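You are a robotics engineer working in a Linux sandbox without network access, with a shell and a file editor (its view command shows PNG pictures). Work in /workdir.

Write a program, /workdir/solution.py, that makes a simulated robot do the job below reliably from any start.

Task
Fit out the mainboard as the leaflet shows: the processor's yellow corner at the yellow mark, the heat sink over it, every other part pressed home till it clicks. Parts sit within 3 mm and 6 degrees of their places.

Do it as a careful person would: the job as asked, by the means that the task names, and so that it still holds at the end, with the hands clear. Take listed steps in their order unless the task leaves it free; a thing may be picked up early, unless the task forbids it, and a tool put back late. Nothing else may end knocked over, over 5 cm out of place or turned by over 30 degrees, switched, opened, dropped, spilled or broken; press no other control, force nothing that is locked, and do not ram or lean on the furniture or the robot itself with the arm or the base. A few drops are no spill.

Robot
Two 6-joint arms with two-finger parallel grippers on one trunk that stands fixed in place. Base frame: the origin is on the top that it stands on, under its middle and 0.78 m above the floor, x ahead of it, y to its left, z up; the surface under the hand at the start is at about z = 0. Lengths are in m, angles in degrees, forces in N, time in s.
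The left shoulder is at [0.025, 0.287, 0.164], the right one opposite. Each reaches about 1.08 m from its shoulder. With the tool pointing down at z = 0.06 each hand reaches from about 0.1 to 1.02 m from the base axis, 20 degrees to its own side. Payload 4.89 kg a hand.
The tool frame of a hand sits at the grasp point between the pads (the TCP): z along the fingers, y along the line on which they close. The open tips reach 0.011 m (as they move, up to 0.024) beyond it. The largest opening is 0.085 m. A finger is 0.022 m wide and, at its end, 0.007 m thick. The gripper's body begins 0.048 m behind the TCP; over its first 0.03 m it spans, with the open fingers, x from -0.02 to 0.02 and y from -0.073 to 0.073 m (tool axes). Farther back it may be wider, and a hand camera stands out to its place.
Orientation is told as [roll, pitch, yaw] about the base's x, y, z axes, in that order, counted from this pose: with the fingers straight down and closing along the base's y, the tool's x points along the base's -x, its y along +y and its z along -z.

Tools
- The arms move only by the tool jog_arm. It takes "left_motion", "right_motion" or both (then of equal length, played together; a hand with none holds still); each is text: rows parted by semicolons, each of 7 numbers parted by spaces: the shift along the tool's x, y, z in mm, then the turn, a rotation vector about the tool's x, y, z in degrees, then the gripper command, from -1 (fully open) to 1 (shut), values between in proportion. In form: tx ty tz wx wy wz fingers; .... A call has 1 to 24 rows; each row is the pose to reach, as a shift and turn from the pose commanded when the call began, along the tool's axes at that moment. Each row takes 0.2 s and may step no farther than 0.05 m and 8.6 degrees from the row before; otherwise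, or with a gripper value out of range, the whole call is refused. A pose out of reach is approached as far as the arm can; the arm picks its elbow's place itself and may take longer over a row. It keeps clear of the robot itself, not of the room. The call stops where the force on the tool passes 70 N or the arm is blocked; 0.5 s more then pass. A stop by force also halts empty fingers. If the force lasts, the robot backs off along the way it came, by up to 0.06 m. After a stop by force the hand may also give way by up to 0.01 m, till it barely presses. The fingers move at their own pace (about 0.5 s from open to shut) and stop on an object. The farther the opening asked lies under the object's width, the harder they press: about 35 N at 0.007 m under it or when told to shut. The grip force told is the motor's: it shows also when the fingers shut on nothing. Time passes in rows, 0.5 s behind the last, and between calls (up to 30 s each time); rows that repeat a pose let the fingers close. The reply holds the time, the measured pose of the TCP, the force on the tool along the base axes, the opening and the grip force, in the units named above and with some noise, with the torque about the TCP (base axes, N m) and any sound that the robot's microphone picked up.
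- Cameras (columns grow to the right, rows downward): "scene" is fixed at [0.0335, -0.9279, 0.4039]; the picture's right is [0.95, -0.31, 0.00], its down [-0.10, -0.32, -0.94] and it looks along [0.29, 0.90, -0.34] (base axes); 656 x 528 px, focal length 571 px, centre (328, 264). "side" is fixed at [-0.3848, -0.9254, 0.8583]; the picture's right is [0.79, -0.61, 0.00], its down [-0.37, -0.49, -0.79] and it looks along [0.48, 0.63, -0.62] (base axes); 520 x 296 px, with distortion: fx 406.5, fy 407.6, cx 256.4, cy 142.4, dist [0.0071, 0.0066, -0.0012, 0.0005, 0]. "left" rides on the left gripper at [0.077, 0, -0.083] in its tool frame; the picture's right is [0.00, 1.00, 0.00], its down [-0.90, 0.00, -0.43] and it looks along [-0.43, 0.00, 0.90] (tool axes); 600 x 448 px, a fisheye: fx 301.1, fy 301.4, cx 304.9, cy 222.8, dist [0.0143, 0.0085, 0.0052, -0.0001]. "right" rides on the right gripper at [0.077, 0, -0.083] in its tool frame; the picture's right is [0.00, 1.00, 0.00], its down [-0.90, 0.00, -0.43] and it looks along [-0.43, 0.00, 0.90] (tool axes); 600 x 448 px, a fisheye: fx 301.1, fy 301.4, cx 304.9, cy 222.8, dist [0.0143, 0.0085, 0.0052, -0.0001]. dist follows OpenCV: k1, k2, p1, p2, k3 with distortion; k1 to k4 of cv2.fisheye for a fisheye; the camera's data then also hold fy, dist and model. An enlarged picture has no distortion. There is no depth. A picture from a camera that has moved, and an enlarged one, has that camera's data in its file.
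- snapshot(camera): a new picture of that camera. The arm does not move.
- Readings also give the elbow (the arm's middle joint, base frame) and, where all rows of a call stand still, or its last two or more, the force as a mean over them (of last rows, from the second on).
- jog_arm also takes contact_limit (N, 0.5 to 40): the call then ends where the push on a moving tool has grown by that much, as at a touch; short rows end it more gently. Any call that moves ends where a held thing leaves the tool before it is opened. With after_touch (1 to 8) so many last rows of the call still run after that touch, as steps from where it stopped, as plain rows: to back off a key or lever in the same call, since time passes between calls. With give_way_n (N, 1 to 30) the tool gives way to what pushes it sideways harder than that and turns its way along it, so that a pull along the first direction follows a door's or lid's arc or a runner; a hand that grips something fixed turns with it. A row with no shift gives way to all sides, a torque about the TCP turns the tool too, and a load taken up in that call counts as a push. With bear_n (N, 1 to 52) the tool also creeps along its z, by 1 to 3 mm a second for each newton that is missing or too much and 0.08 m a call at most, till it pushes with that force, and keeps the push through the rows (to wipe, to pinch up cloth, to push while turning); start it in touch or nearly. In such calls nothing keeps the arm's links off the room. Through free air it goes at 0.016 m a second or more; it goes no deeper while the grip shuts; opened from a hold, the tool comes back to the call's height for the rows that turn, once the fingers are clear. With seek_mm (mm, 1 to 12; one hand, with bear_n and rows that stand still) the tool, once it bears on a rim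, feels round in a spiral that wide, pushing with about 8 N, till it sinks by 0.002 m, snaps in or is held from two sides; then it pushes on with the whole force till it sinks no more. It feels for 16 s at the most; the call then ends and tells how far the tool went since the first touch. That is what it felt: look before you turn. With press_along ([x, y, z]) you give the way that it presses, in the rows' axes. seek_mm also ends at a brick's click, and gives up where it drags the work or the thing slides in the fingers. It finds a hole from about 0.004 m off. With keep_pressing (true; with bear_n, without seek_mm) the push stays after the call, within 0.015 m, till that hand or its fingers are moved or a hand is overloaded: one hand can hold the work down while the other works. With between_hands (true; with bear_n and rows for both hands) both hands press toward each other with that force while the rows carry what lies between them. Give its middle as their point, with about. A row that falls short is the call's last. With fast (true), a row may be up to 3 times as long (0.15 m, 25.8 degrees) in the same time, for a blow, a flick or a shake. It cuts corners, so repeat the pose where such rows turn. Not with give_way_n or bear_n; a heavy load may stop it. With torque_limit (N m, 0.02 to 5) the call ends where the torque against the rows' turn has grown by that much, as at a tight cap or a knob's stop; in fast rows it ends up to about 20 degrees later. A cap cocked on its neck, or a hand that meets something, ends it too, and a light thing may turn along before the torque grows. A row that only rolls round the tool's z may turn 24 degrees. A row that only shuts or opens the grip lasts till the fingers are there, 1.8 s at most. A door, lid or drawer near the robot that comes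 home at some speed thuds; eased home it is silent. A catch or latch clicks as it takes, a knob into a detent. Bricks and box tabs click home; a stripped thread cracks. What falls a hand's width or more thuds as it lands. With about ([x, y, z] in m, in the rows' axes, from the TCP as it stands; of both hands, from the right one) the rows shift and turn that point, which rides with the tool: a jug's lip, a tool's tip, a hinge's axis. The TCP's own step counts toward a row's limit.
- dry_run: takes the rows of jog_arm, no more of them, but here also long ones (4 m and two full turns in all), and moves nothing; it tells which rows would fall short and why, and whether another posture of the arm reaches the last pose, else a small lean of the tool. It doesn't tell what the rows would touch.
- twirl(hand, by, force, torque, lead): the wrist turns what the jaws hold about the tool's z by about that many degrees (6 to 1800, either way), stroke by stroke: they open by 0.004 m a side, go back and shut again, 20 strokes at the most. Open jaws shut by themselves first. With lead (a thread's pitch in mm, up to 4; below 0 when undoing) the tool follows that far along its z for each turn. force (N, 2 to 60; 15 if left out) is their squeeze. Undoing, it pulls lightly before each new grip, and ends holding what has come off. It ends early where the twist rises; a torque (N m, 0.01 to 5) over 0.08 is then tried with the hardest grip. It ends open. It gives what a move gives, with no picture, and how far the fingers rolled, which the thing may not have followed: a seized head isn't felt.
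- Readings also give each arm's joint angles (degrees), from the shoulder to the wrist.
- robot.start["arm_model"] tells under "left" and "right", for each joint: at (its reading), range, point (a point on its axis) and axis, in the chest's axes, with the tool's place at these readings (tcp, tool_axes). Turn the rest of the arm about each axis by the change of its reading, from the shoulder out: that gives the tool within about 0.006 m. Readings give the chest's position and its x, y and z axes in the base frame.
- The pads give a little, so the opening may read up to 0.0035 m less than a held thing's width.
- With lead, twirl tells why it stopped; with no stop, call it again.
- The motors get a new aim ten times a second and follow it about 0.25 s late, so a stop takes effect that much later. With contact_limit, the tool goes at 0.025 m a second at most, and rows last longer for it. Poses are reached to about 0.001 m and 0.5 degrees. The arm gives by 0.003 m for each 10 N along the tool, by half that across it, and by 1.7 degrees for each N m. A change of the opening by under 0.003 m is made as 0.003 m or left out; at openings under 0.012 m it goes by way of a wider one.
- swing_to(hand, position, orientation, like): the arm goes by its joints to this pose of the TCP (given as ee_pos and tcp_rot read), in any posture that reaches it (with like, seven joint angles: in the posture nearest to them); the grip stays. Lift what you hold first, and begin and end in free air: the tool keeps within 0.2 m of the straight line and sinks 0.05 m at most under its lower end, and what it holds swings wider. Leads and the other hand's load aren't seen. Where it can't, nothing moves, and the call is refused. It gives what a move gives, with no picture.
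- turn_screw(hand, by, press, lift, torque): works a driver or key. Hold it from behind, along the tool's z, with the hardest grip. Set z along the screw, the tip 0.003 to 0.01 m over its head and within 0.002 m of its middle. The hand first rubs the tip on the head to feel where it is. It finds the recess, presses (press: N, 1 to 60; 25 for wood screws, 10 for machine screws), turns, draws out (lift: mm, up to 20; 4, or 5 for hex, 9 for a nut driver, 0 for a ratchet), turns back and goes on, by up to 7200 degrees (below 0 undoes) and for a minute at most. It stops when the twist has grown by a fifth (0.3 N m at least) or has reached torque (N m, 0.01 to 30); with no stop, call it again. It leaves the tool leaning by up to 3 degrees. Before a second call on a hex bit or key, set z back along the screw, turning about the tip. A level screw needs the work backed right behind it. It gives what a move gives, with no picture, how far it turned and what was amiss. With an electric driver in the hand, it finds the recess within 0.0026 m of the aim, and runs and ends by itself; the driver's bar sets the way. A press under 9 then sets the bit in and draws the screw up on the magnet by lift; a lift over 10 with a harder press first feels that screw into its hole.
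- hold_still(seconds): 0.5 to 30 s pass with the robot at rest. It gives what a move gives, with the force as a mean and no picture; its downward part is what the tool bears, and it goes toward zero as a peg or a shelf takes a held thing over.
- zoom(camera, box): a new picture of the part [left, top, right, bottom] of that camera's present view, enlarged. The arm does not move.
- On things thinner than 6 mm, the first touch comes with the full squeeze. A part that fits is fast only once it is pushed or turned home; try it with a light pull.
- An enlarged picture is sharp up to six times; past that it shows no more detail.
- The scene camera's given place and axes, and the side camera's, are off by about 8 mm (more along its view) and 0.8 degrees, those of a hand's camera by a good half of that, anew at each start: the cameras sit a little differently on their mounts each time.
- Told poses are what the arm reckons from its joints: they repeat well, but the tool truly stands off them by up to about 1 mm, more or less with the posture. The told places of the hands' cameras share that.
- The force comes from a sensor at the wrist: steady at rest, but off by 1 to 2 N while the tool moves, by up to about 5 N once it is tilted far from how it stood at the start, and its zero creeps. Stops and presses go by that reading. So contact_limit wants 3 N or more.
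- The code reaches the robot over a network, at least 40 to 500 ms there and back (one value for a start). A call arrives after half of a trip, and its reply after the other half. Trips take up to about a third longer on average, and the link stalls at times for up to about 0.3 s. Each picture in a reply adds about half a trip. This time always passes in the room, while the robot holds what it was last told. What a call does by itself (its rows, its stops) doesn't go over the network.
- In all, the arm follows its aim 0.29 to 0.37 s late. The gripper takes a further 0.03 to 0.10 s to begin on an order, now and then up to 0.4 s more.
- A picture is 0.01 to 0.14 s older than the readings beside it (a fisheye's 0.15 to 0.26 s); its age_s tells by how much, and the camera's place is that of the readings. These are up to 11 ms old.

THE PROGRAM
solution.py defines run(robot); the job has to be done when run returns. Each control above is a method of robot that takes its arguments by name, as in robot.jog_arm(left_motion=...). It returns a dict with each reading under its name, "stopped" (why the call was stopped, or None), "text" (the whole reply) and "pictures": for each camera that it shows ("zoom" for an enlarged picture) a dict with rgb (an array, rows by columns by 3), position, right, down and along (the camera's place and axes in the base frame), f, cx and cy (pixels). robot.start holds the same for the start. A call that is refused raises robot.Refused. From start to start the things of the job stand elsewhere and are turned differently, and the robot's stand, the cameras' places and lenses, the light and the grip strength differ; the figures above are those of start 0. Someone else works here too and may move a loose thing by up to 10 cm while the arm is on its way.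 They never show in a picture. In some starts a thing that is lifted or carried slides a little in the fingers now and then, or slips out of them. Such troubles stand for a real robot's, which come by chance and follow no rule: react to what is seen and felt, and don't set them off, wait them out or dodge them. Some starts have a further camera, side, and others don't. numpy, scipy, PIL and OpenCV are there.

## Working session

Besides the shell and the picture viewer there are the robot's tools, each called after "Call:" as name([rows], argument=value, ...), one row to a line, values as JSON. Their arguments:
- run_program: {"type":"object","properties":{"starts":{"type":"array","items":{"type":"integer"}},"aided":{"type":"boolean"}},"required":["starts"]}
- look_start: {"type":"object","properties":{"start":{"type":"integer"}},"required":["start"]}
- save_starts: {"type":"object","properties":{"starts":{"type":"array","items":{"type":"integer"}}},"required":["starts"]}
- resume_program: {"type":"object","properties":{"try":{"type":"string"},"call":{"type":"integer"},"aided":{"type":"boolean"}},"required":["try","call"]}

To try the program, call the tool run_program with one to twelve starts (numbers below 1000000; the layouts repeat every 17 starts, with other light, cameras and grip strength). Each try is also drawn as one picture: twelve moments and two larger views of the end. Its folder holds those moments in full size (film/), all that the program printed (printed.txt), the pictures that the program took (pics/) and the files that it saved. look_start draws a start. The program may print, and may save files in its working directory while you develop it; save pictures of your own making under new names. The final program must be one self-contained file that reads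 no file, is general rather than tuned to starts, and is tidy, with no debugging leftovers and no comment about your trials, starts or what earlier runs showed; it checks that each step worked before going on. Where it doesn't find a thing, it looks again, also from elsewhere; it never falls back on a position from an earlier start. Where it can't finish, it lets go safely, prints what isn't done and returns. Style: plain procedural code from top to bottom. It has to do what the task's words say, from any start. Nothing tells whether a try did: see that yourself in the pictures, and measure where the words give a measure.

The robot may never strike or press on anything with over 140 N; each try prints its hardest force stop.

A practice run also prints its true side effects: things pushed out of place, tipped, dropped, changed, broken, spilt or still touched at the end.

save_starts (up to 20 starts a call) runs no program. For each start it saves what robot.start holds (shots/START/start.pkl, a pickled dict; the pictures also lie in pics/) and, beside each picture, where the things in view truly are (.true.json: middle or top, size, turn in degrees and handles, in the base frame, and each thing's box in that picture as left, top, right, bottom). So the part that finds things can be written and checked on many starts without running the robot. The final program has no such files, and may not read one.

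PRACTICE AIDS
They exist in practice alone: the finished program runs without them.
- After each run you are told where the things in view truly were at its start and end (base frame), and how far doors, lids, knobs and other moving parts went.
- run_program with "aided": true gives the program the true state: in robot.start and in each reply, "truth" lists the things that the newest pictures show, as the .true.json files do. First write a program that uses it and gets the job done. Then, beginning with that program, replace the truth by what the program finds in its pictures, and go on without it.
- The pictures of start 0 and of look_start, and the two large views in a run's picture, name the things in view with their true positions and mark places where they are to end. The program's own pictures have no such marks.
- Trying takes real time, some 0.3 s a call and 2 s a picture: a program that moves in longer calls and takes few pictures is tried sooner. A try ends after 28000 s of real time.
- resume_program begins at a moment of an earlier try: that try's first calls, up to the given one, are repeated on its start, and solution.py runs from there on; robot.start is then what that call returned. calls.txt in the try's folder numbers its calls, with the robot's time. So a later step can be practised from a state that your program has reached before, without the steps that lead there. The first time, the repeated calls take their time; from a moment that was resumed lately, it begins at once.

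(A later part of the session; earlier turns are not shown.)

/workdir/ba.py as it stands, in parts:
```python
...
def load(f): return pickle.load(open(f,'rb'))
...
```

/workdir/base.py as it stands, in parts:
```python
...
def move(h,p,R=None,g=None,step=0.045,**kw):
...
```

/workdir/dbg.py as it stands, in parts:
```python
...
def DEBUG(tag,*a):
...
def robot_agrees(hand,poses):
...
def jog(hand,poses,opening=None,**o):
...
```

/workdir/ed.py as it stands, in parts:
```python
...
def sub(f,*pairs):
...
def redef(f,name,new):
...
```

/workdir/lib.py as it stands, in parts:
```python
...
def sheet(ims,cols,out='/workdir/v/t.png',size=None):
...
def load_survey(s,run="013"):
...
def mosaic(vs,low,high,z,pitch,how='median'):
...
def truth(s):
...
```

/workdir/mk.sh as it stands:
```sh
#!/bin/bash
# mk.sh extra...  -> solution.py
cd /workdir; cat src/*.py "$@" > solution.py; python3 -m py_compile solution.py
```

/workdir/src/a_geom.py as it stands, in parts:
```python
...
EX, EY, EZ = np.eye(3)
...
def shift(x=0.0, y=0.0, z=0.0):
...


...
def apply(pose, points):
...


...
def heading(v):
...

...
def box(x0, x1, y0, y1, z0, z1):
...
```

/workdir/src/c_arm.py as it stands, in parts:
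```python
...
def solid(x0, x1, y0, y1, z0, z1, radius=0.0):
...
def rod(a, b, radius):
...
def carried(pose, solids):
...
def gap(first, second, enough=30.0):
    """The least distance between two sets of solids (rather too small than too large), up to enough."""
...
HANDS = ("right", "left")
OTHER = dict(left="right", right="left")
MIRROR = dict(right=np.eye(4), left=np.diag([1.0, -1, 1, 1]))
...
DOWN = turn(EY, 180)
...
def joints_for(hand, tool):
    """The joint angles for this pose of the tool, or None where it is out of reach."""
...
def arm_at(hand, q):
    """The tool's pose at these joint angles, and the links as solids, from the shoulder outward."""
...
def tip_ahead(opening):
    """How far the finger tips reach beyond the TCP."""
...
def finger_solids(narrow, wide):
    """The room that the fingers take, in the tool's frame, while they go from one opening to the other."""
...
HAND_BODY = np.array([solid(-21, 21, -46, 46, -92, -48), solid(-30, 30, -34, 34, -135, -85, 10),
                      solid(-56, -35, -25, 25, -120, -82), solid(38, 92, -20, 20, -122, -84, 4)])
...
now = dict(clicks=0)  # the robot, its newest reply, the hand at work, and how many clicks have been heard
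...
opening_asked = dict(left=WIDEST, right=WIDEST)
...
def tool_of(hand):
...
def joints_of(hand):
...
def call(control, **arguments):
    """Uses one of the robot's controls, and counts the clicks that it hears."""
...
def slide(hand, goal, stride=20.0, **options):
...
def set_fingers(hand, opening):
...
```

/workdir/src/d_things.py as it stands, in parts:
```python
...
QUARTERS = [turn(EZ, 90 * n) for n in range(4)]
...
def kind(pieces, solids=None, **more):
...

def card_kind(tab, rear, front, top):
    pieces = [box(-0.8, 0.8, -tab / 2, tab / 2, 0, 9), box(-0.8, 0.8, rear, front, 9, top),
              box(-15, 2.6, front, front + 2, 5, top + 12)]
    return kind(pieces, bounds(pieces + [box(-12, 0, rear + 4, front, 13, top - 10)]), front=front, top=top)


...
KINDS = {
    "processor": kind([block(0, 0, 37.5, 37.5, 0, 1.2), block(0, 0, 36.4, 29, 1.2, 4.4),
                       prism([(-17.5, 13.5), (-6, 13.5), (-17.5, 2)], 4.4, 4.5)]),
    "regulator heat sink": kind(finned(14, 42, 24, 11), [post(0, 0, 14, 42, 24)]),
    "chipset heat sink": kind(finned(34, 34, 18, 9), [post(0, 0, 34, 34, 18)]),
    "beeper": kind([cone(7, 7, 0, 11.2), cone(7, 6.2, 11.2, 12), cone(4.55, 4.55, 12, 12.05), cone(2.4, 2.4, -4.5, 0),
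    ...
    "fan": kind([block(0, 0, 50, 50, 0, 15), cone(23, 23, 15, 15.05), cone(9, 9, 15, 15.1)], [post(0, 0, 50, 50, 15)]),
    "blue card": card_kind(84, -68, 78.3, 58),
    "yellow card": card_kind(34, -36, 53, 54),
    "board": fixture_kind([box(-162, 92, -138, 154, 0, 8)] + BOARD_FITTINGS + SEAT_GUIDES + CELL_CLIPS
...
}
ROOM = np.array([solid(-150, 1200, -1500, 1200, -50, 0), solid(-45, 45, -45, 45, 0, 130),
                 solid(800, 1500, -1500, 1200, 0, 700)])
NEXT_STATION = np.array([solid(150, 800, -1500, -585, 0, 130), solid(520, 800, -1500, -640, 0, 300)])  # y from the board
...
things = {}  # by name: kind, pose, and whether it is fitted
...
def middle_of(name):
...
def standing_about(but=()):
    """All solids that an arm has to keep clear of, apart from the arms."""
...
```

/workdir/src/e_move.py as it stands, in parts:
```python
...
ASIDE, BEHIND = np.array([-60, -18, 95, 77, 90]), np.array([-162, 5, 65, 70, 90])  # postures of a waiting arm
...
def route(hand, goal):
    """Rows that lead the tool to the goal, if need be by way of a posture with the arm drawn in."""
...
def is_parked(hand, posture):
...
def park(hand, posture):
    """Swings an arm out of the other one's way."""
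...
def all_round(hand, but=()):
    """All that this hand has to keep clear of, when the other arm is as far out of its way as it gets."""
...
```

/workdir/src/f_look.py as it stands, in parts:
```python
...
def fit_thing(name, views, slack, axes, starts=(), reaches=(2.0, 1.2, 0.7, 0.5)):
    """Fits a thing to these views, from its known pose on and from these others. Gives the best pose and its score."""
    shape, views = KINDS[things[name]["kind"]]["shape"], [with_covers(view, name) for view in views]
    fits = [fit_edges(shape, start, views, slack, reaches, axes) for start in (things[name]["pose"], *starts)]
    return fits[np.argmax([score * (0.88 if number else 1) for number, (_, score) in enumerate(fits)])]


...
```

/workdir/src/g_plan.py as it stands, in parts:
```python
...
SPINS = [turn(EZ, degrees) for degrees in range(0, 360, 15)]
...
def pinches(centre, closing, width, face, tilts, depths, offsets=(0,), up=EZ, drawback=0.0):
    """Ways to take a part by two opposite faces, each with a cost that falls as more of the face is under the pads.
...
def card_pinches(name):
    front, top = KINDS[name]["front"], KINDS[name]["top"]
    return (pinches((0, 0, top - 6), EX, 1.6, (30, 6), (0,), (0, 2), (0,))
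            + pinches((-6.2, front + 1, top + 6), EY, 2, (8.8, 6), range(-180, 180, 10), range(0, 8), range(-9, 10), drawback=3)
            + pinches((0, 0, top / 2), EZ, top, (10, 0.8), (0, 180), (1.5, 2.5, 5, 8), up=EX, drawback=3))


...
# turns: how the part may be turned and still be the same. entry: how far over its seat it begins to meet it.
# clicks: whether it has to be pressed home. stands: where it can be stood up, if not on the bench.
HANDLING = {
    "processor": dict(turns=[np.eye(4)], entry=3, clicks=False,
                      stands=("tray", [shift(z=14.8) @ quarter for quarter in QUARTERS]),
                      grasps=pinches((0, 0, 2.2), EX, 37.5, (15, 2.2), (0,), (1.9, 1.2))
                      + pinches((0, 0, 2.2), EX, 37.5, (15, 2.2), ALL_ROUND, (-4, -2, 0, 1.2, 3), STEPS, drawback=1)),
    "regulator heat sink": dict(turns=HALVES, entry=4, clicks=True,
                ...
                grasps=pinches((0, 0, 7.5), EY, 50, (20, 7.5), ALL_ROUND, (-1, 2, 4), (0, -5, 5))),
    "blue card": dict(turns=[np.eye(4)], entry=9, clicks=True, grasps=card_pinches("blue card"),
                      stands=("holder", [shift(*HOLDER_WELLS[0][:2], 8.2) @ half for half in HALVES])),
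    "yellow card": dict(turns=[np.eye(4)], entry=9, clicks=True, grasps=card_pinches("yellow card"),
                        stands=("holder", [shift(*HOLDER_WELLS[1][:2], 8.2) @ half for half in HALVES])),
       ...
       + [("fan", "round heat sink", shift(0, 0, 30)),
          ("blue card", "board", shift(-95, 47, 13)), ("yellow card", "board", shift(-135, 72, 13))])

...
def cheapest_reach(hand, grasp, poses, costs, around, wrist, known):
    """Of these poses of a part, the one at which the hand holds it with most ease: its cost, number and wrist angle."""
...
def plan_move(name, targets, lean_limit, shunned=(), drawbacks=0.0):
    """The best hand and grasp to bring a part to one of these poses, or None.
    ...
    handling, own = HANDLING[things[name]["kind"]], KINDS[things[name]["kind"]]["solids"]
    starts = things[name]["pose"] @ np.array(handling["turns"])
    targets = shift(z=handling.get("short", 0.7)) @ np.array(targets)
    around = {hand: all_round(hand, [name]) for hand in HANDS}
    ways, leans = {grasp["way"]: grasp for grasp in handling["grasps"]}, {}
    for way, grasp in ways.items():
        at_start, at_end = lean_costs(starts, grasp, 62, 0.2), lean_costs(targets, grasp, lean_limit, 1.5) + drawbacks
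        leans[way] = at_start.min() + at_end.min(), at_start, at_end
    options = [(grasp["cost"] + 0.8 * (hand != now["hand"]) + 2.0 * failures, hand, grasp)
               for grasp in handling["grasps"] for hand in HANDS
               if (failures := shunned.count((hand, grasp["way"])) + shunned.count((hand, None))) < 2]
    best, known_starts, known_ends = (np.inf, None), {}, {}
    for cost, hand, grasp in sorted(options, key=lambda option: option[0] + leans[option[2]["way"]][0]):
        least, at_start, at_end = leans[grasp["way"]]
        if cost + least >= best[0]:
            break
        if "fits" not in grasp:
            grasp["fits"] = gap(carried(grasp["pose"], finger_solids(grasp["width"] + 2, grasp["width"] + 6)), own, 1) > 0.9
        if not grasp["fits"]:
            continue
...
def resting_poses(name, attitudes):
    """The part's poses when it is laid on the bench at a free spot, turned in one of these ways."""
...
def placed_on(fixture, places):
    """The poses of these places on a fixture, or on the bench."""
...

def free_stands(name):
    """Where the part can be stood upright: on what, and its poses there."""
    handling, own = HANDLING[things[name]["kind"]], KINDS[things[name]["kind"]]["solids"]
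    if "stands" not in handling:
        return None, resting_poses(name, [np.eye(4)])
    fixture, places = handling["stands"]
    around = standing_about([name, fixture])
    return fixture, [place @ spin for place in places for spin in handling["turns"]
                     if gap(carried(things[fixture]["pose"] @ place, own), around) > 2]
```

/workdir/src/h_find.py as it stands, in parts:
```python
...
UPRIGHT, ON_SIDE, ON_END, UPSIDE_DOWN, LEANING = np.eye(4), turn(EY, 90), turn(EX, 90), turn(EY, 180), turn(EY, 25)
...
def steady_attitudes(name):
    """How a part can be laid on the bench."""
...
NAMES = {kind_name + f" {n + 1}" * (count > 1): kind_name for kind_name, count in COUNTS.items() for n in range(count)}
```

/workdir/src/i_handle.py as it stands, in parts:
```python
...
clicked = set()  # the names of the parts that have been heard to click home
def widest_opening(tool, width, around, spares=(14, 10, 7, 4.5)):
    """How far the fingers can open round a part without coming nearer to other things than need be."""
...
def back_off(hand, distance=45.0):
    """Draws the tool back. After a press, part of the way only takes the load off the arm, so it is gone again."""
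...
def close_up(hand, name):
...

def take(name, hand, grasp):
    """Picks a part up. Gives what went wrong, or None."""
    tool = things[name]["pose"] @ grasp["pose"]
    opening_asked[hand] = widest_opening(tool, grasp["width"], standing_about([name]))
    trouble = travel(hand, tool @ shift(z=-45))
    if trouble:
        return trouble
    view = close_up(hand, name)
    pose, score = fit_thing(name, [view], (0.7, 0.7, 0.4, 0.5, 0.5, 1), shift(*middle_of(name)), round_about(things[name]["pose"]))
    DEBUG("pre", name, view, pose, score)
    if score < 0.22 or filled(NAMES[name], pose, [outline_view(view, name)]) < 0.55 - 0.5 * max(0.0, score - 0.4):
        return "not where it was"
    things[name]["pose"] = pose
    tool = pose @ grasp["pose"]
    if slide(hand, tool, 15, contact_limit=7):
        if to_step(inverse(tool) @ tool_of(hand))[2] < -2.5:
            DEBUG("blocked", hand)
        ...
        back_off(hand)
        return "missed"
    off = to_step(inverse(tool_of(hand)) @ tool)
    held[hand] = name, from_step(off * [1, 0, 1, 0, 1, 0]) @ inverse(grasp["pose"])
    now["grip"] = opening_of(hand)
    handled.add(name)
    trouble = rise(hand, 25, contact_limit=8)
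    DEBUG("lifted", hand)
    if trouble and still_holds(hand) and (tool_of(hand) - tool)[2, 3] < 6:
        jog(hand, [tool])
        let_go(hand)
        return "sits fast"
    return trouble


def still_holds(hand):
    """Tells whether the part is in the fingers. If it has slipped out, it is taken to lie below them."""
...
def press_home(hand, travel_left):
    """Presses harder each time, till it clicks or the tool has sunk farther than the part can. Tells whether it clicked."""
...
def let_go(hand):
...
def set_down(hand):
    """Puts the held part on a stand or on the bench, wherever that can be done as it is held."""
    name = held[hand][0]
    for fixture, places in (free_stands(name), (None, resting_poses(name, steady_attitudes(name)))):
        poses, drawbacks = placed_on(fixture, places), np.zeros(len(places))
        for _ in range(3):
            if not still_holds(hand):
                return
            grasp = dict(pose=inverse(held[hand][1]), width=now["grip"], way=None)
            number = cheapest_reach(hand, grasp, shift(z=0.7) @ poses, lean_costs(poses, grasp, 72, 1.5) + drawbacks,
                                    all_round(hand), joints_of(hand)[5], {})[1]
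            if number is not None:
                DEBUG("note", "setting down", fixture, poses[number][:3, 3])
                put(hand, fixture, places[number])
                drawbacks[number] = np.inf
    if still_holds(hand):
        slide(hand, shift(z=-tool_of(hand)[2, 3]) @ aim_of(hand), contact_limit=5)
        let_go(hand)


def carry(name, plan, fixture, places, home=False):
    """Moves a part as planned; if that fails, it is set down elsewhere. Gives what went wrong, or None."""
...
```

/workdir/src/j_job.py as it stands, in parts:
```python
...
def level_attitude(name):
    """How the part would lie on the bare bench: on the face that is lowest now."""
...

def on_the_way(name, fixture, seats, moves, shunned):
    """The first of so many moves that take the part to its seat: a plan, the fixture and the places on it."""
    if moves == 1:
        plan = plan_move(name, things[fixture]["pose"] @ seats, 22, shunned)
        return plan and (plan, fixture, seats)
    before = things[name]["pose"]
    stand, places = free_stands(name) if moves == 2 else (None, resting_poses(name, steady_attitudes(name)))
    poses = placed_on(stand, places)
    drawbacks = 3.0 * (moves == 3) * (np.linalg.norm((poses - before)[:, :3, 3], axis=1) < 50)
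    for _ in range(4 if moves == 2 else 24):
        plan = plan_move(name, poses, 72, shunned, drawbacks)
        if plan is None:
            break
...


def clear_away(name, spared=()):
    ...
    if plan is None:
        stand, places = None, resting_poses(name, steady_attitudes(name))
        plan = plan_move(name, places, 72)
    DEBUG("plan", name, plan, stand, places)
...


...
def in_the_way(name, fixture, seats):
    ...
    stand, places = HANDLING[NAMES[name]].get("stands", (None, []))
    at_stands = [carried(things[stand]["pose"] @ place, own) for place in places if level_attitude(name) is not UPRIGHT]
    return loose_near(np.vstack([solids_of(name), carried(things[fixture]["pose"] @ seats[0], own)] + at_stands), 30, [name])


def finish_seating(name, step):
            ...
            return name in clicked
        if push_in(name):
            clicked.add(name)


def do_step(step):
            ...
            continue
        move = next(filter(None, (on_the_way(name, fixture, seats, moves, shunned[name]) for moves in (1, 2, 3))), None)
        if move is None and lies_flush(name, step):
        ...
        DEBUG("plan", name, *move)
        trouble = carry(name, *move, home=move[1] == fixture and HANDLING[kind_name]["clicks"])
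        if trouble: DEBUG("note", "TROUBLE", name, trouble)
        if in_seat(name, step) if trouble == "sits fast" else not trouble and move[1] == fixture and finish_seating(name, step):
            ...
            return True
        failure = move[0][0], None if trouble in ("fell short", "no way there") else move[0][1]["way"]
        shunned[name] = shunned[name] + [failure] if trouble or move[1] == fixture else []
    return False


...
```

```bash
cd /workdir && cat > q6.py <<'E'
exec(open('lib.py').read())
out,other=pickle.load(open('runs/019_start0/probe.pk','rb'))
hand='left'
def me(p):
    q=joints_for(hand,p); links=arm_at(hand,q)[1]
    return np.vstack([links[1:],carried(p,HAND_BODY),carried(p,finger_solids(85,85))])
ok=[me(p) for rows,t in out if 'short' not in t and joints_for(hand,rows[-1])[0]>55 for p in rows[6::3]+rows[-1:]]
bad=[]
for rows,t in out:
    if 'short' in t and 'body' in t:
        n=int(re.search(r'\(row (\d+)',t).group(1))-1; p=rows[n]
        if 60<joints_for(hand,p)[0]<90 and abs(p[1,3])<300: bad.append(me(p))
print(len(ok),len(bad))
for cx in (0,-60,-120,-200):
  for h in (130,250,350,500,700):
    c=rod(np.array([cx,0,0.]),np.array([cx,0,h]),0)[None]
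    print(cx,h,np.sort([gap(m,c,200) for m in ok])[:5].round(0),np.round([gap(m,c,200) for m in bad]))
E
python3 q6.py; ls shots/0/pics start0/pics
```

```text
1232 7
0 130 [20. 29. 36. 36. 36.] [151.  34. 145. 105.  67. 137.  71.]
0 250 [-21. -12. -11.  -9.  -6.] [ 66. -11.  46.  58.  57.  73.  -9.]
0 350 [-28. -28. -27. -27. -26.] [ 56. -30.  46.  -1.  -5.  30.  -9.]
0 500 [-28. -28. -28. -28. -28.] [ 56. -30. -32. -11. -28. -41.  -9.]
0 700 [-28. -28. -28. -28. -28.] [ 56. -30. -32. -11. -28. -41.  -9.]
-60 130 [49. 59. 64. 72. 72.] [161.  52. 159. 111.  80. 162.  92.]
-60 250 [37. 37. 42. 42. 43.] [ 76.  16.  80.  69.  74. 107.  38.]
-60 350 [28. 28. 32. 32. 32.] [76. 16. 53. 16. 14. 29. 38.]
-60 500 [ 6. 16. 23. 28. 28.] [ 76.  16. -12.   8.   1. -26.  38.]
-60 700 [ 6. 16. 23. 28. 28.] [ 76.  16. -12.   8.   1. -26.  38.]
-120 130 [ 54.  69.  98. 115. 115.] [188. 105. 186. 130. 121. 200. 134.]
-120 250 [54. 54. 54. 54. 66.] [117.  50. 124.  97. 121. 138.  98.]
-120 350 [54. 54. 54. 54. 54.] [117.  50.  82.  64.  65.  60.  98.]
-120 500 [46. 54. 54. 54. 54.] [117.  50.  47.  55.  60.  34.  98.]
-120 700 [46. 54. 54. 54. 54.] [117.  50.  47.  55.  60.  34.  98.]
-200 130 [108. 113. 135. 162. 182.] [200. 169. 200. 181. 195. 200. 200.]
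-200 250 [108. 108. 108. 108. 108.] [182. 125. 189. 162. 183. 183. 177.]
-200 350 [108. 108. 108. 108. 108.] [182. 125. 146. 135. 140. 120. 177.]
-200 500 [106. 108. 108. 108. 108.] [170. 125. 127. 135. 140. 113. 177.]
-200 700 [106. 108. 108. 108. 108.] [170. 125. 127. 135. 140. 113. 177.]
shots/0/pics:
000_left.json
000_left.png
000_left.true.json
000_right.json
000_right.png
000_right.true.json
000_scene.json
000_scene.png
000_scene.true.json
000_side.json
000_side.png
000_side.true.json

start0/pics:
000_left.json
000_left.png
000_right.json
000_right.png
000_scene.json
000_scene.png
000_side.json
000_side.png
```

```bash
cd /workdir && cat x_common.py | head -30; ls shots runs/013_start0 | head -80; ls runs/018_start8 | grep -v 'jpg\|pkl'; grep -n -A60 'DONE fan' runs/018_start8/log.txt | cut -c1-200
```

```text
def SH(n): return KINDS[things[n]['kind']]['shape']
def grip_at(point,closing,approach,depth,width):
    return frame(np.array(point,float),np.cross(closing,approach),np.array(approach,float))@shift(z=depth-tip_ahead(width))
def xpick(name,hand,point,closing,approach,depth,width,slack=(1.5,1.5,.5,.2,.2,2),wide=10,lift=30):
    for s in (1,-1):
        G=grip_at(point,s*np.array(closing,float),approach,depth,width); T=things[name]['pose']@G
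        opening_asked[hand]=min(85,width+wide)
        if arm_room(hand,T,standing_about([name]))>0 and route(hand,T@shift(z=-45)): break
    else: print('NO GRASP',name); return False
    print(name,'travel',travel(hand,T@shift(z=-45)))
    k=KINDS[things[name]['kind']]
    v=zoom(hand,ball(middle_of(name),k['radius']*1.3+3)); p,sc=fit_thing(name,[v],slack,axes=shift(*middle_of(name)))
    print(' refit',P(inverse(things[name]['pose'])@p),sc); keep(name.replace(' ','_')+'_pre',v,[(SH(name),p)]); things[name]['pose']=p; T=p@G
    slide(hand,T@shift(z=-12)); print(' miss',P(inverse(T@shift(z=-12))@tool_of(hand)))
    slide(hand,T,contact_limit=8); show(' down',hand,1);print(' miss',P(inverse(T)@tool_of(hand)))
    set_fingers(hand,0); show(' shut',hand,1)
    g=inverse(tool_of(hand))@p; g[1,3]+=(inverse(G))[1,3]-g[1,3]
    held[hand]=(name,g)
    slide(hand,shift(z=lift)@tool_of(hand),12); show(' lift',hand,1)
    return True
def xput(name,hand,fixture,seat,syms=(np.eye(4),),press=30,hover=22,after=None,extra=1.0,open_by=6):
    for s in syms:
        S=things[fixture]['pose']@seat@s; T=S@inverse(held[hand][1])
        if route(hand,shift(z=hover)@T): break
    else: print('NO PLACE',name); return False
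    print(name,'carry',travel(hand,shift(z=hover)@T)); show(' hover',hand)
    things[name]['pose']=tool_of(hand)@held[hand][1]; k=KINDS[things[name]['kind']]
    v=zoom(hand,ball(middle_of(name),k['radius']*1.2+2)); p,sc=fit_thing(name,[v],(1.5,.2,1.5,.5,3,.5),axes=tool_of(hand)@shift(z=15))
    print(' inhand',P(inverse(things[name]['pose'])@p),sc); keep(name.replace(' ','_')+'_hand',v,[(SH(name),p)])
    if sc>.3: held[hand]=(name,inverse(tool_of(hand))@p)
runs/013_start0:
cal_left01.pkl
cal_left02.pkl
cal_left03.pkl
cal_left04.pkl
cal_left05.pkl
cal_left06.pkl
cal_left07.pkl
cal_left08.pkl
cal_left09.pkl
cal_left10.pkl
cal_left11.pkl
cal_left12.pkl
cal_right01.pkl
cal_right02.pkl
cal_right03.pkl
cal_right04.pkl
cal_right05.pkl
cal_right06.pkl
cal_right07.pkl
cal_right08.pkl
cal_right09.pkl
cal_right10.pkl
cal_right11.pkl
cal_right12.pkl
calls.txt
film
film.png
mount.pk
pics
printed.txt
solution.py
sur_left00.pkl
sur_left01.pkl
sur_left02.pkl
sur_left03.pkl
sur_left04.pkl
sur_left05.pkl
sur_left06.pkl
sur_left07.pkl
sur_left08.pkl
sur_left09.pkl
sur_left10.pkl
sur_right00.pkl
sur_right01.pkl
sur_right02.pkl
sur_right03.pkl
sur_right04.pkl
sur_right05.pkl
sur_right06.pkl
sur_right07.pkl
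sur_right08.pkl
sur_right09.pkl
sur_right10.pkl
things.pk
tray1.pkl
tray2.pkl
tray3.pkl

shots:
0
1
10
11
12
13
14
15
16
2
3
4
5
6
7
8
9
calls.txt
film
film.png
log.txt
pics
printed.txt
solution.py
state00.pk
state01.pk
state02.pk
state03.pk
state04.pk
state05.pk
state06.pk
state07.pk
state08.pk
state09.pk
state10.pk
state11.pk
state12.pk
state13.pk
state14.pk
state15.pk
state16.pk
398:[1558] note DONE fan
399-[1577] 163_close_bluecard 2 [0.93, 0.93, 0.93] at [399.6 441.5   6.8] up [-0.89 -0.46  0.01] x [ 0.02 -0.01  1.  ]
400-[1577] == PLAN blue card left (1, 100, 0) cost 4.80 to None [645. 289.  15.   0. -90.   0.] cpu 208
401-[1584] 164_pre_bluecard moved [-0.4  0.1 -0.1  0.2  0.1 -0.4] score 0.59
402-[1587] down [336.8 491.3  29.6] F [ 0.4 -0.4 -0.3] w 15.5  
403-[1589] shut [336.8 491.3  29.6] F [ 0.3 -0.6 -0.2] w 1.9  
404-[1590] !! jog left stopped in row 4 (left hand): the held thing left the tool; the commanded pose is now the measured one [] [337. 492.  54.] []
405-[1590] lifted [336.9 492.1  54.1] F [ 0.2 -0.5 -0.9] w 0.0 stopped in row 4 (left hand): the held thing left the tool; the commanded pose is now the measured one 
406-[1590] lost [336.9 492.1  54.1] F [ 0.2 -0.5 -0.9] w 0.0 stopped in row 4 (left hand): the held thing left the tool; the commanded pose is now the measured one 
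407-[1590]    TEXT: left joints allow a turn about the tool's z of: [160.0, -180.0] | stopped in row 4 (left hand): the held thing left the tool; the commanded pose is now the measured one
408-[1590] note TROUBLE blue card stopped in row 4 (left hand): the held thing left the tool; the commanded pose is now the measured one
409-[1596] 165_close_bluecard 2 [0.92, 0.92, 0.91] at [399.4 440.6   7.2] up [-0.89 -0.45  0.01] x [ 0.02 -0.03  1.  ]
410-[1596] == PLAN blue card right (1, 60, 0) cost 4.90 to holder [ 19.  -4.   8.   0.   0. 180.] cpu 210
411-[1607] disagrees right [ 351. -656.  415.] -> [307. 474.  67.] 28 short: row 24 (row 24: the arm would meet the robot's body; short by 0.011 m and 1.0 degrees; no clear posture reaches the last po
412-[1607] note TROUBLE blue card no way there
413-[1641] 166_close_bluecard 2 [1.03, 1.03, 1.03] at [399.1 441.1   6.6] up [-0.89 -0.45  0.  ] x [ 0.01 -0.02  1.  ]
414-[1641] == PLAN blue card left (1, 110, 0) cost 4.90 to None [645. 289.  15.   0. -90.   0.] cpu 219
415-[1648] 167_pre_bluecard moved [-0.3  0.7 -0.1  0.1  0.2 -0.2] score 0.66
416-[1652] down [338.8 493.2  29.9] F [ 0.2 -0.3 -0.7] w 15.9  
417-[1653] shut [338.8 493.4  29.9] F [ 0.3  0.  -0.5] w 1.9  
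418-[1655] lifted [338.8 493.4  54.2] F [-0.2 -0.1 -2.3] w 1.9  
419-[1659] 168_hand_bluecard moved [-0.3 -0.1 -0.2  0.1  0.1 -0.3] score 0.47
420-[1663] touch [579.1 368.5  29.7] F [ 0.5 -0.2 -0.4] w 1.9 touch [-0.6  0.1  0.3 -0.2  0.1  0.2]
421-[1665] open [579.1 368.5  29.7] F [ 0.4 -0.3 -1.1] w 11.8  
422-[1673] 169_close_bluecard 2 [0.93, 0.93, 0.93] at [609.7 294.4   6.9] up [-1.   -0.    0.01] x [ 0.01 -0.03  1.  ]
423-[1673] == PLAN blue card left (1, 60, 0) cost 4.90 to holder [ 19.  -4.   8.   0.   0. 180.] cpu 221
424-[1678] 170_pre_bluecard moved [-0.1  0.6 -0.  -0.1 -0.3 -0. ] score 0.64
425-[1682] down [564.1 367.5  27.4] F [-0.6 -1.7  1.5] w 11.5  
426-[1683] shut [564.1 367.4  27.1] F [ 0.  -2.1  2.7] w 1.9  
427-[1685] lifted [564.8 367.6  52. ] F [-0.1 -1.3 -1.2] w 1.9  
428-[1694] 171_hand_bluecard moved [-0.5 -0.3 -0.8 -0.5  0.5 -0.1] score 0.61
429-[1694] 172_seat_holder moved [-0.3 -1.  -0.3 -0.  -0.   0.1] score 0.50
430-[1699] touch [454.3 180.8  88.5] F [-0.5 -2.5  1.6] w 1.9 touch [ 0.1  0.2  0.2 -0.2  0.1  0.1]
431-[1701] open [454.3 180.9  88.5] F [-0.6 -2.   0.9] w 11.8  
432-[1710] 173_close_bluecard 2 [0.65, 0.63, 0.62] at [474.3 255.9  43.6] up [-0.01  0.    1.  ] x [-1.   -0.02 -0.01]
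433-[1710] == PLAN blue card left (0, 0, 1) cost 1.24 to board [-95.  47.  13.   0.   0.   0.] cpu 224
434-[1714] 174_pre_bluecard moved [ 0.1 -0.   0.  -0.  -0.1 -0.2] score 0.56
435-[1717] blocked [468.6 262.6  85.6] F [-0.5 -0.5  1. ] w 15.2 touch 
436-[1719] note TROUBLE blue card something in the way
437-[1724] 175_close_bluecard 2 [0.83, 0.82, 0.82] at [474.  255.4  42.9] up [-0.  0.  1.] x [-1.   -0.01 -0.  ]
438-[1724] == PLAN blue card left (0, 0, 0) cost 1.24 to board [-95.  47.  13.   0.   0.   0.] cpu 226
439-[1736] 176_pre_bluecard moved [-0.3  0.1  0.  -0.   0.3  0. ] score 0.60
440-[1739] blocked [468.5 261.6  85.6] F [-0.1 -0.9  1.3] w 15.9 touch 
441-[1741] note TROUBLE blue card something in the way
442-[1747] 177_close_bluecard 2 [1.0, 1.0, 0.99] at [472.5 255.2  42.9] up [-0.  0.  1.] x [-1.   -0.02 -0.  ]
443-[1747] == PLAN blue card right (0, 0, 0) cost 1.24 to board [-95.  47.  13.   0.   0.   0.] cpu 227
444-[1758] 178_pre_bluecard moved [ 2.8  0.1  0.   0.1 -0.1 -0.3] score 0.58
445-[1758] note TROUBLE blue card not where it was
446-[1773] 179_close_bluecard 2 [0.74, 0.74, 0.74] at [473.3 256.5  42.9] up [-0.  0.  1.] x [-1. -0. -0.]
447-[1773] == PLAN blue card right (0, 0, 1) cost 1.24 to board [-95.  47.  13.   0.   0.   0.] cpu 230
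448-[1785] 180_pre_bluecard moved [ 0.3  0.2 -0.1  0.1 -0.1  0.6] score 0.46
449-[1788] down [468.3 263.   85.7] F [-1.  -2.3  4.8] w 15.5  
450-[1790] shut [467.8 262.9  86.3] F [-0.9 -0.7  6.8] w 3.3  
451-[1791] lifted [467.6 262.6 107.6] F [-0.9 -0.5 -3.8] w 3.0  
452-[1800] !! jog right fell short [] [246.  49. 127.] []
453-[1800] note put failed fell short
454-[1802] !! jog right fell short [] [248.  50. 121.] []
455-[1802] note put failed fell short
456-[1802] note setting down holder [464.98 260.7    7.9 ]
457-[1803] !! jog right stopped in row 1 (right hand): the held thing left the tool; the commanded pose is now the measured one [] [255.  45. 111.] []
458-[1803] lost [255.2  45.1 110.6] F [-1.  -0.7 -0.6] w 0.0 stopped in row 1 (right hand): the held thing left the tool; the commanded pose is now the measured one 
```

```bash
cd /workdir && cat > q6.py <<'E'
exec(open('lib.py').read())
for s in range(12):
    things.clear(); things.update(pickle.load(open(f'runs/013_start{s}/things.pk','rb')))
    o=[f'{s} board {things["board"]["pose"][:2,3].round()} holder {things["holder"]["pose"][:2,3].round()} {heading(things["holder"]["pose"][:3,0]):.0f}']
    for n in ('blue card','yellow card'):
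        T=things[n]['pose']; o.append(f'{n[:4]} {middle_of(n).round()} up {T[2,:3].round(2)} top-> {heading(T[:3,2]):.0f}')
    print(' | '.join(o))
for s in range(12,17):
    print(s,[(t['name'],np.round(np.array(t['centre'])*1000),t.get('tilt')) for t in truth(s) if 'adapter' in t['name'] or 'rest' in t['name']])
E
python3 q6.py
```

```text
0 board [395.  -1.] holder [481. 292.] -3 | blue [493. 292.  43.] up [-0.  0.  1.] top-> -8 | yell [296. 384.   9.] up [ 1. -0. -0.] top-> -93
1 board [395.  -0.] holder [476. 275.] 0 | blue [385. 417.   6.] up [ 1.    0.04 -0.01] top-> -167 | yell [229. 411.   6.] up [ 1.    0.06 -0.01] top-> 24
2 board [395.   0.] holder [452. 320.] 20 | blue [624. 369.   6.] up [ 1.    0.04 -0.02] top-> 29 | yell [452. 276.  13.] up [ 1.    0.06 -0.  ] top-> 43
3 board [395. -50.] holder [477. 225.] -0 | blue [443. 293.  14.] up [ 1.   -0.    0.06] top-> 153 | yell [310. 374.   7.] up [1.   0.07 0.02] top-> 143
4 board [395.   1.] holder [474. 275.] 0 | blue [585. 320.  16.] up [-1.  0. -0.] top-> 113 | yell [345. 393.   7.] up [1.   0.04 0.01] top-> 120
5 board [ 395. -101.] holder [476. 176.] 0 | blue [284. 298.   6.] up [ 1.    0.04 -0.02] top-> -67 | yell [597. 214.   6.] up [1.   0.07 0.01] top-> -44
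6 board [345. -51.] holder [421. 336.] -6 | blue [508. 320.  11.] up [ 1.   -0.   -0.07] top-> 51 | yell [451. 443.   9.] up [ 1.  0. -0.] top-> -16
7 board [395.   0.] holder [476. 275.] -0 | blue [515.  84.   9.] up [ 0.99  0.06 -0.12] top-> -2 | yell [560. 282.   9.] up [1. 0. 0.] top-> 140
8 board [346.  -0.] holder [446. 265.] 1 | blue [400. 442.   6.] up [ 1.    0.03 -0.  ] top-> -153 | yell [401. 311.   8.] up [ 0.98  0.21 -0.  ] top-> 95
9 board [394.  -0.] holder [401. 332.] 15 | blue [383. 399.  12.] up [ 1.   -0.01  0.  ] top-> 105 | yell [308. 383.   9.] up [ 1.   -0.02  0.01] top-> -83
10 board [395.   0.] holder [497. 282.] -9 | blue [604. 287.   9.] up [1.   0.09 0.01] top-> -111 | yell [321. 386.   6.] up [1.   0.06 0.01] top-> -147
11 board [395.  -0.] holder [475. 275.] -0 | blue [318. 382.  17.] up [-1.   -0.03  0.  ] top-> 104 | yell [245. 164.  13.] up [ 0.99 -0.04  0.12] top-> -79
12 []
13 []
14 []
15 []
16 []
```

```bash
cd /workdir && cat > q6.py <<'E'
exec(open('lib.py').read())
ims=[]
for s in range(12):
    things.clear(); things.update(pickle.load(open(f'runs/013_start{s}/things.pk','rb')))
    vs=[v for v in load_survey(s) if v['hand']=='left']
    m=mosaic(vs,(130,20),(720,560),8,1.25)
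    im=np.ascontiguousarray(m[::-1,:,::-1]); cv2.putText(im,str(s),(5,25),0,.9,(0,255,255),2); ims.append(im)
sheet(ims,4)
E
python3 q6.py 2>&1 | tail -3
```

```text
<string>:50: RuntimeWarning: All-NaN slice encountered
```

View /workdir/v/t.png

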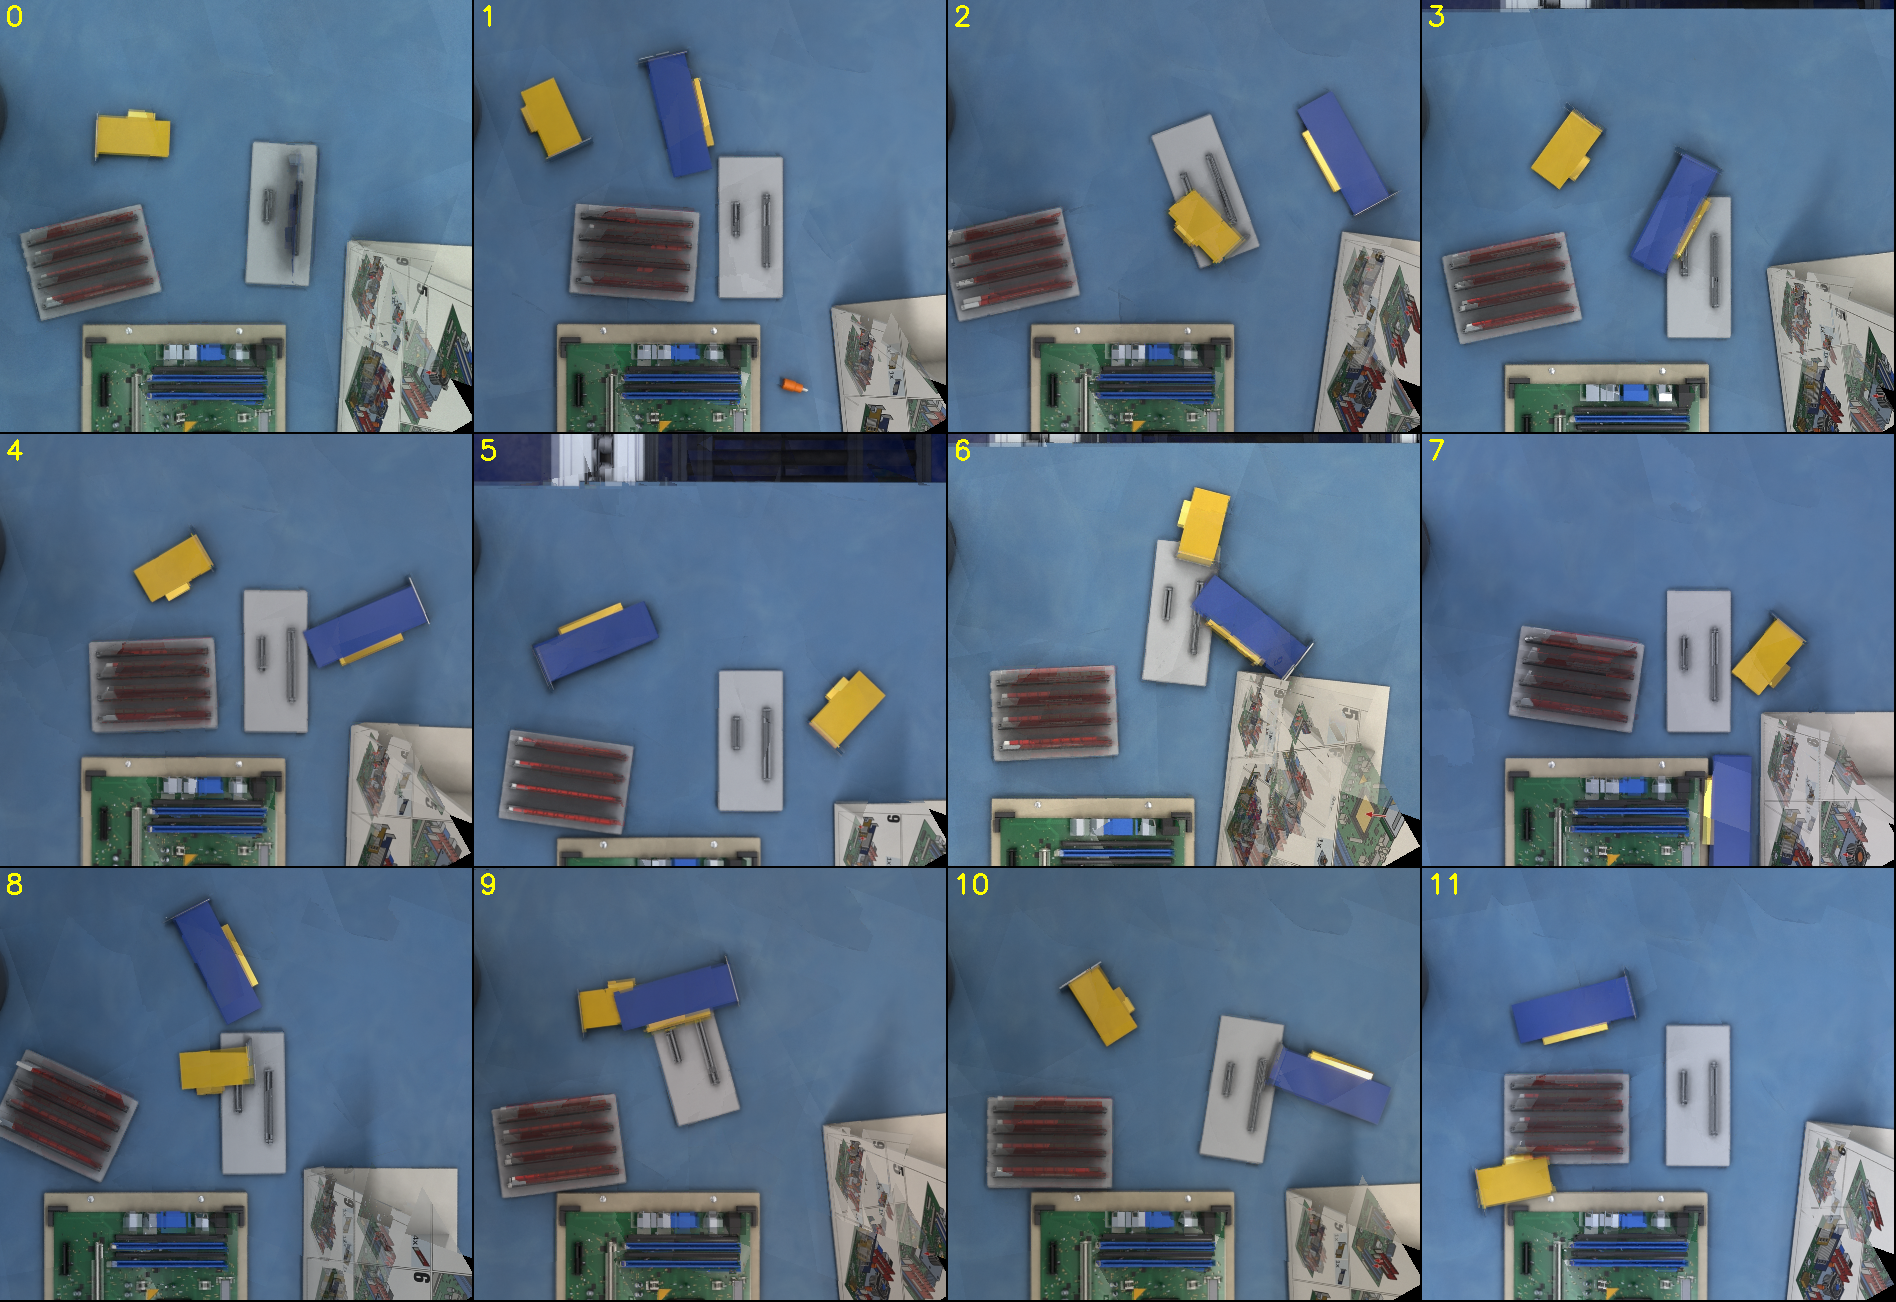

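```bash
cd /workdir && mkdir -p bak/c6 && cp src/*.py dbg.py bak/c6/ && cat t8.py && cat > e6.py <<'E'
from ed import *
sub('f_look','(0.88 if number else 1)','(0.65 if number else 1)')
redef('d_things','card_kind','''
def card_kind(tab, rear, front, top, cooler):
    """Its gold tab, its plate, its bracket, its cooler and its connector."""
    return kind([box(-0.8, 0.8, -tab / 2, tab / 2, 0, 9), box(-0.8, 0.8, rear, front, 9, top),
                 box(-15, 2.6, front, front + 2, 5.8, top + 12), box(-11, -0.8, -cooler / 2, cooler / 2, 17, top - 4.2),
                 box(-12.6, -0.8, front - 16, front, 19.7, 36)], top=top, front=front)
''')
sub('d_things','card_kind(84, -68, 78.3, 58)','card_kind(84, -68.3, 78.3, 58, 67.4)','card_kind(34, -36, 53, 54)','card_kind(34, -35.8, 53, 54, 24.2)',
'''solid(-45, 45, -45, 45, 0, 130),
                 solid(800,''','''solid(-45, 45, -45, 45, 0, 130, 10), solid(-90, -90, 0, 0, 0, 450, 45),
                 solid(800,''')
sub('g_plan','pinches((0, 0, top - 6), EX, 1.6, (30, 6), (0,), (0, 2), (0,))','pinches((0, 0, top - 1.5), EX, 3, (30, 1.5), (0,), (1.3,))',
'''"blue card": dict(turns=[np.eye(4)], entry=9, clicks=True,''','''"blue card": dict(turns=[np.eye(4)], entry=7.7, clicks=True, short=5.5, lean=72,''',
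'''"yellow card": dict(turns=[np.eye(4)], entry=9, clicks=True,''','''"yellow card": dict(turns=[np.eye(4)], entry=7.7, clicks=True, short=5.5, lean=72,''',
'''("blue card", "board", shift(-95, 47, 13)), ("yellow card", "board", shift(-135, 72, 13))''','''("yellow card", "board", shift(-135, 72, 14.5)), ("blue card", "board", shift(-95, 47, 14.3))''',
'''# clicks: whether it has to be pressed home. stands: where it can be stood up, if not on the bench.
''','''# clicks: whether it has to be pressed home. stands: where it can be stood up, if not on the bench.
# short: how far over its seat it is let go, to be pressed home afterwards. lean: how far the tool may lean at its seat.
''',
'''    options = [(grasp["cost"] + 0.8 * (hand != now["hand"]) + 2.0 * failures, hand, grasp)
               for grasp in handling["grasps"] for hand in HANDS
               if (failures := shunned.count((hand, grasp["way"])) + shunned.count((hand, None))) < 2]
''','''    options = [(grasp["cost"] + 0.8 * (hand != now["hand"]) + 0.3 * shunned.count(hand) + 2.0 * failures, hand, grasp)
               for grasp in handling["grasps"] for hand in HANDS if (failures := shunned.count((hand, grasp["way"]))) < 2]
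''')
redef('g_plan','free_stands','''
def free_stands(name):
    """Where the part can be stood upright: on what, and its poses there."""
    handling, own = HANDLING[things[name]["kind"]], KINDS[things[name]["kind"]]["solids"]
    if "stands" not in handling:
        return None, resting_poses(name, [np.eye(4)])
    fixture, places = handling["stands"]
    if fixture not in things:
        return None, []
    around = standing_about([name, fixture])
    return fixture, [place @ spin for place in places for spin in handling["turns"]
                     if gap(carried(things[fixture]["pose"] @ place, own), around) > 2]


def lying_places(name):
    return None, resting_poses(name, steady_attitudes(name))
''')
redef('e_move','travel','''
def travel(hand, goal, onward=()):
    """Takes the tool through free air to a goal from which it can go on to these poses. Gives why it didn't, or None."""
    across = apply(MIRROR[hand], goal[:3, 3])[1] > 200
    if now.get("hand") != hand or across:
        park(OTHER[hand], BEHIND if across else ASIDE)
        now["hand"] = hand
    for _ in range(2):
        rows = route(hand, goal)
        if rows and (not onward or robot_agrees(hand, [*rows, *onward])):
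            return jog(hand, rows)
        if is_parked(OTHER[hand], BEHIND):
            break
        park(OTHER[hand], BEHIND)
    return "no way there"
''')
sub('i_handle','trouble = travel(hand, tool @ shift(z=-45))','trouble = travel(hand, tool @ shift(z=-45), [tool])',
'''    view = close_up(hand, name)
    pose, score = fit_thing(name, [view], (0.7''','''    view, unladen = close_up(hand, name), load_on(hand)
    pose, score = fit_thing(name, [view], (0.7''',
'''    if trouble and still_holds(hand) and (tool_of(hand) - tool)[2, 3] < 6:
        jog(hand, [tool])
        let_go(hand)
        return "sits fast"
    return trouble
''','''    if still_holds(hand) and trouble and (tool_of(hand) - tool)[2, 3] < 6:
        jog(hand, [tool])
        let_go(hand)
        return "sits fast"
    DEBUG("note", "load", load_on(hand) - unladen)
    if still_holds(hand) and "stands" in HANDLING[things[name]["kind"]] and load_on(hand) > unladen + 2.1:
        slide(hand, tool, 5, contact_limit=7)
        let_go(hand)
        return "its stand comes along"
    return trouble
''','''def take(name, hand, grasp):''','''def load_on(hand):
    return -call("hold_still", seconds=0.5)[hand + "_wrist_force"][2]


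def take(name, hand, grasp):''',
'(free_stands(name), (None, resting_poses(name, steady_attitudes(name))))','(free_stands(name), lying_places(name))')
redef('i_handle','push_in','''
def push_in(name, seat):
    """Presses a part that is in its seat home with the finger tips; a card is pinched upright by its edge for that.

    Tells whether it clicked.
    """
    form, pinched = KINDS[things[name]["kind"]], "card" in name
    top = form["top"] - 2.8 if pinched else form["middle"][2] + form["size"][2] / 2 - 0.1
    tips = dict(pose=shift(z=top) @ DOWN @ shift(z=-tip_ahead(0)), width=0, way=None)
    poses = shift(z=(things[name]["pose"] - seat)[2, 3]) @ seat @ np.array(QUARTERS[1::2] if pinched else SPINS)
    for hand in (now["hand"], OTHER[now["hand"]]):
        number = cheapest_reach(hand, tips, shift(z=1.5) @ poses, np.zeros(len(poses)), all_round(hand, [name]),
                                joints_of(hand)[5], {})[1]
        if number is None:
            continue
        tool = poses[number] @ tips["pose"]
        opening = opening_asked[hand] = widest_opening(tool, 3, standing_about([name]), (22, 14, 8)) if pinched else 0
        if travel(hand, shift(z=15) @ tool) is None:
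            clicks = now["clicks"]
            slide(hand, tool if pinched else shift(z=-3) @ tool, 5, contact_limit=5)
            DEBUG("tips", hand)
            set_fingers(hand, 0)
            DEBUG("shut", hand)
            if now["clicks"] == clicks:
                press_home(hand, HANDLING[things[name]["kind"]]["entry"])
            set_fingers(hand, opening / 2)
            back_off(hand)
            return now["clicks"] > clicks
    return False
''')
redef('j_job','on_the_way','''
def first_move(name, fixture, seats, stops, shunned):
    """The first move on a way to the part's seat with these stops: a plan, the fixture and the places on it; or None."""
    if not stops:
        plan = plan_move(name, things[fixture]["pose"] @ seats, HANDLING[NAMES[name]].get("lean", 22), shunned)
        return plan and (plan, fixture, seats)
    before = things[name]["pose"]
    stand, places = stops[0](name)
    poses = placed_on(stand, places)
    drawbacks = 3.0 * (stops[0] is lying_places) * (np.linalg.norm((poses - before)[:, :3, 3], axis=1) < 50)
    for _ in range(24 if stops[0] is lying_places else 4):
        plan = plan_move(name, poses, 72, shunned, drawbacks)
        if plan is None:
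            break
        things[name]["pose"] = poses[plan[3]]
        onward = first_move(name, fixture, seats, stops[1:], ())
        things[name]["pose"] = before
        if onward:
            return plan, stand, places
        apart = np.abs(poses @ np.array(HANDLING[NAMES[name]]["turns"])[:, None] - poses[plan[3]])
        drawbacks += 2.0 * (apart[..., :3, :3].max(axis=(2, 3)).min(axis=0) < 0.1) + 1.0 * (apart[0, :, :3, 3].max(axis=1) < 30)
    return None


def next_move(name, fixture, seats, shunned):
    """The first move on the shortest way to the part's seat: straight there, or by way of a stand, the bench or both."""
    ways = [(), (lying_places,) if "card" in name else (), (free_stands,), (lying_places, free_stands)]
    return next(filter(None, (first_move(name, fixture, seats, stops, shunned) for stops in dict.fromkeys(ways))), None)
''')
sub('j_job','''        stand, places = None, resting_poses(name, steady_attitudes(name))
''','''        stand, places = lying_places(name)
''','if push_in(name):','if push_in(name, things[step[1]]["pose"] @ step[2]):',
'''for place in places if level_attitude(name) is not UPRIGHT]''','''for place in places
                 if stand in things and level_attitude(name) is not UPRIGHT]''',
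'next(filter(None, (on_the_way(name, fixture, seats, moves, shunned[name]) for moves in (1, 2, 3))), None)','next_move(name, fixture, seats, shunned[name])',
'''        trouble = carry(name, *move, home=move[1] == fixture and HANDLING[kind_name]["clicks"])
''','''        trouble = carry(name, *move, home=move[1] == fixture and HANDLING[kind_name]["clicks"])
''',
'''        failure = move[0][0], None if trouble in ("fell short", "no way there") else move[0][1]["way"]
        shunned[name] = shunned[name] + [failure] if trouble or move[1] == fixture else []
''','''        hand, way = move[0][0], move[0][1]["way"]
        if trouble in ("fell short", "no way there"):
            shunned[name] += [hand, (hand, way), (hand, way)]
        else:
            shunned[name] = shunned[name] + [(hand, way)] if trouble or move[1] == fixture else []
''')
E
python3 e6.py && ./mk.sh dbg.py && echo ok
```

```text
exec(open('lib.py').read())
import warnings; warnings.simplefilter('ignore')
def DEBUG(tag,*a):
    if tag=='find': LAST[:]=sorted([round(t[0],2) for t in a[1]],reverse=True)
LAST=[]
TN={'red memory stick':'memory stick','processor fan':'fan','video adapter':'blue card','network adapter':'yellow card'}
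def draw(vs,s):
    m=mosaic(vs,(0,-620),(780,600),8,1.0); m=np.ascontiguousarray(m[:,:,::-1])
    top=dict(pose=frame([390,-10,1e5],EX,-EZ),f=1e5,centre=np.array([400,400.]),rgb=np.zeros((800,800,3)),covers=[])
    for n,t in things.items():
        sh=KINDS[t['kind']]['shape']; p=apply(t['pose'],sh['points'])
        if t['kind']=='leaflet': p=p[p[:,2]<5]
        for q in p[::2]: cv2.circle(m,(int(q[0]*16),int((q[1]+620)*16)),6,(255,0,255),-1,cv2.LINE_AA,4)
    cv2.imwrite(f'v/find{s}.png',m[::-1])
for s in map(int,sys.argv[1:]):
    vs=load_survey(s); things.clear(); t0=time.time(); T=truth(s); out=[]
    if os.environ.get('ONLY'):
        things.update({n:t for n,t in pickle.load(open(f'runs/013_start{s}/things.pk','rb')).items() if not re.search(os.environ['ONLY'],n)})
    for h in HANDS: set_gains(h,[v for v in vs if v['hand']==h])
    for name,k in list(NAMES.items())*2:
        if name in things: continue
        t=time.time(); find(name,k,vs,*bench_area()); sc=LAST[0]; e=''
        if name in things:
            c=middle_of(name); d=[np.linalg.norm(np.array(u['centre'])*1000-c) for u in T if TN.get(u['name'],u['name'])==k]
            e='/%.0f'%min(d) if d else ''
            if d and min(d)>3.5: e+='!!'
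        else: e='/NONE!!'
        if 'stick' in name and name in things and os.environ.get('ONLY'): e+=' %.0f'%abs(P(things[name]['pose'])[5])
        if '!!' in e or sc<.6 or os.environ.get('ONLY'): out.append(f"{name.replace('heat sink','').replace('memory ','').replace('push ','')[:7]} {sc:.2f}{e}")
    print(s,'%.0fs'%(time.time()-t0),'; '.join(out)); pickle.dump(things,open(f'runs/013_start{s}/things.pk','wb')); os.environ.get('ONLY') or draw(load_survey(s),s)
ok
```

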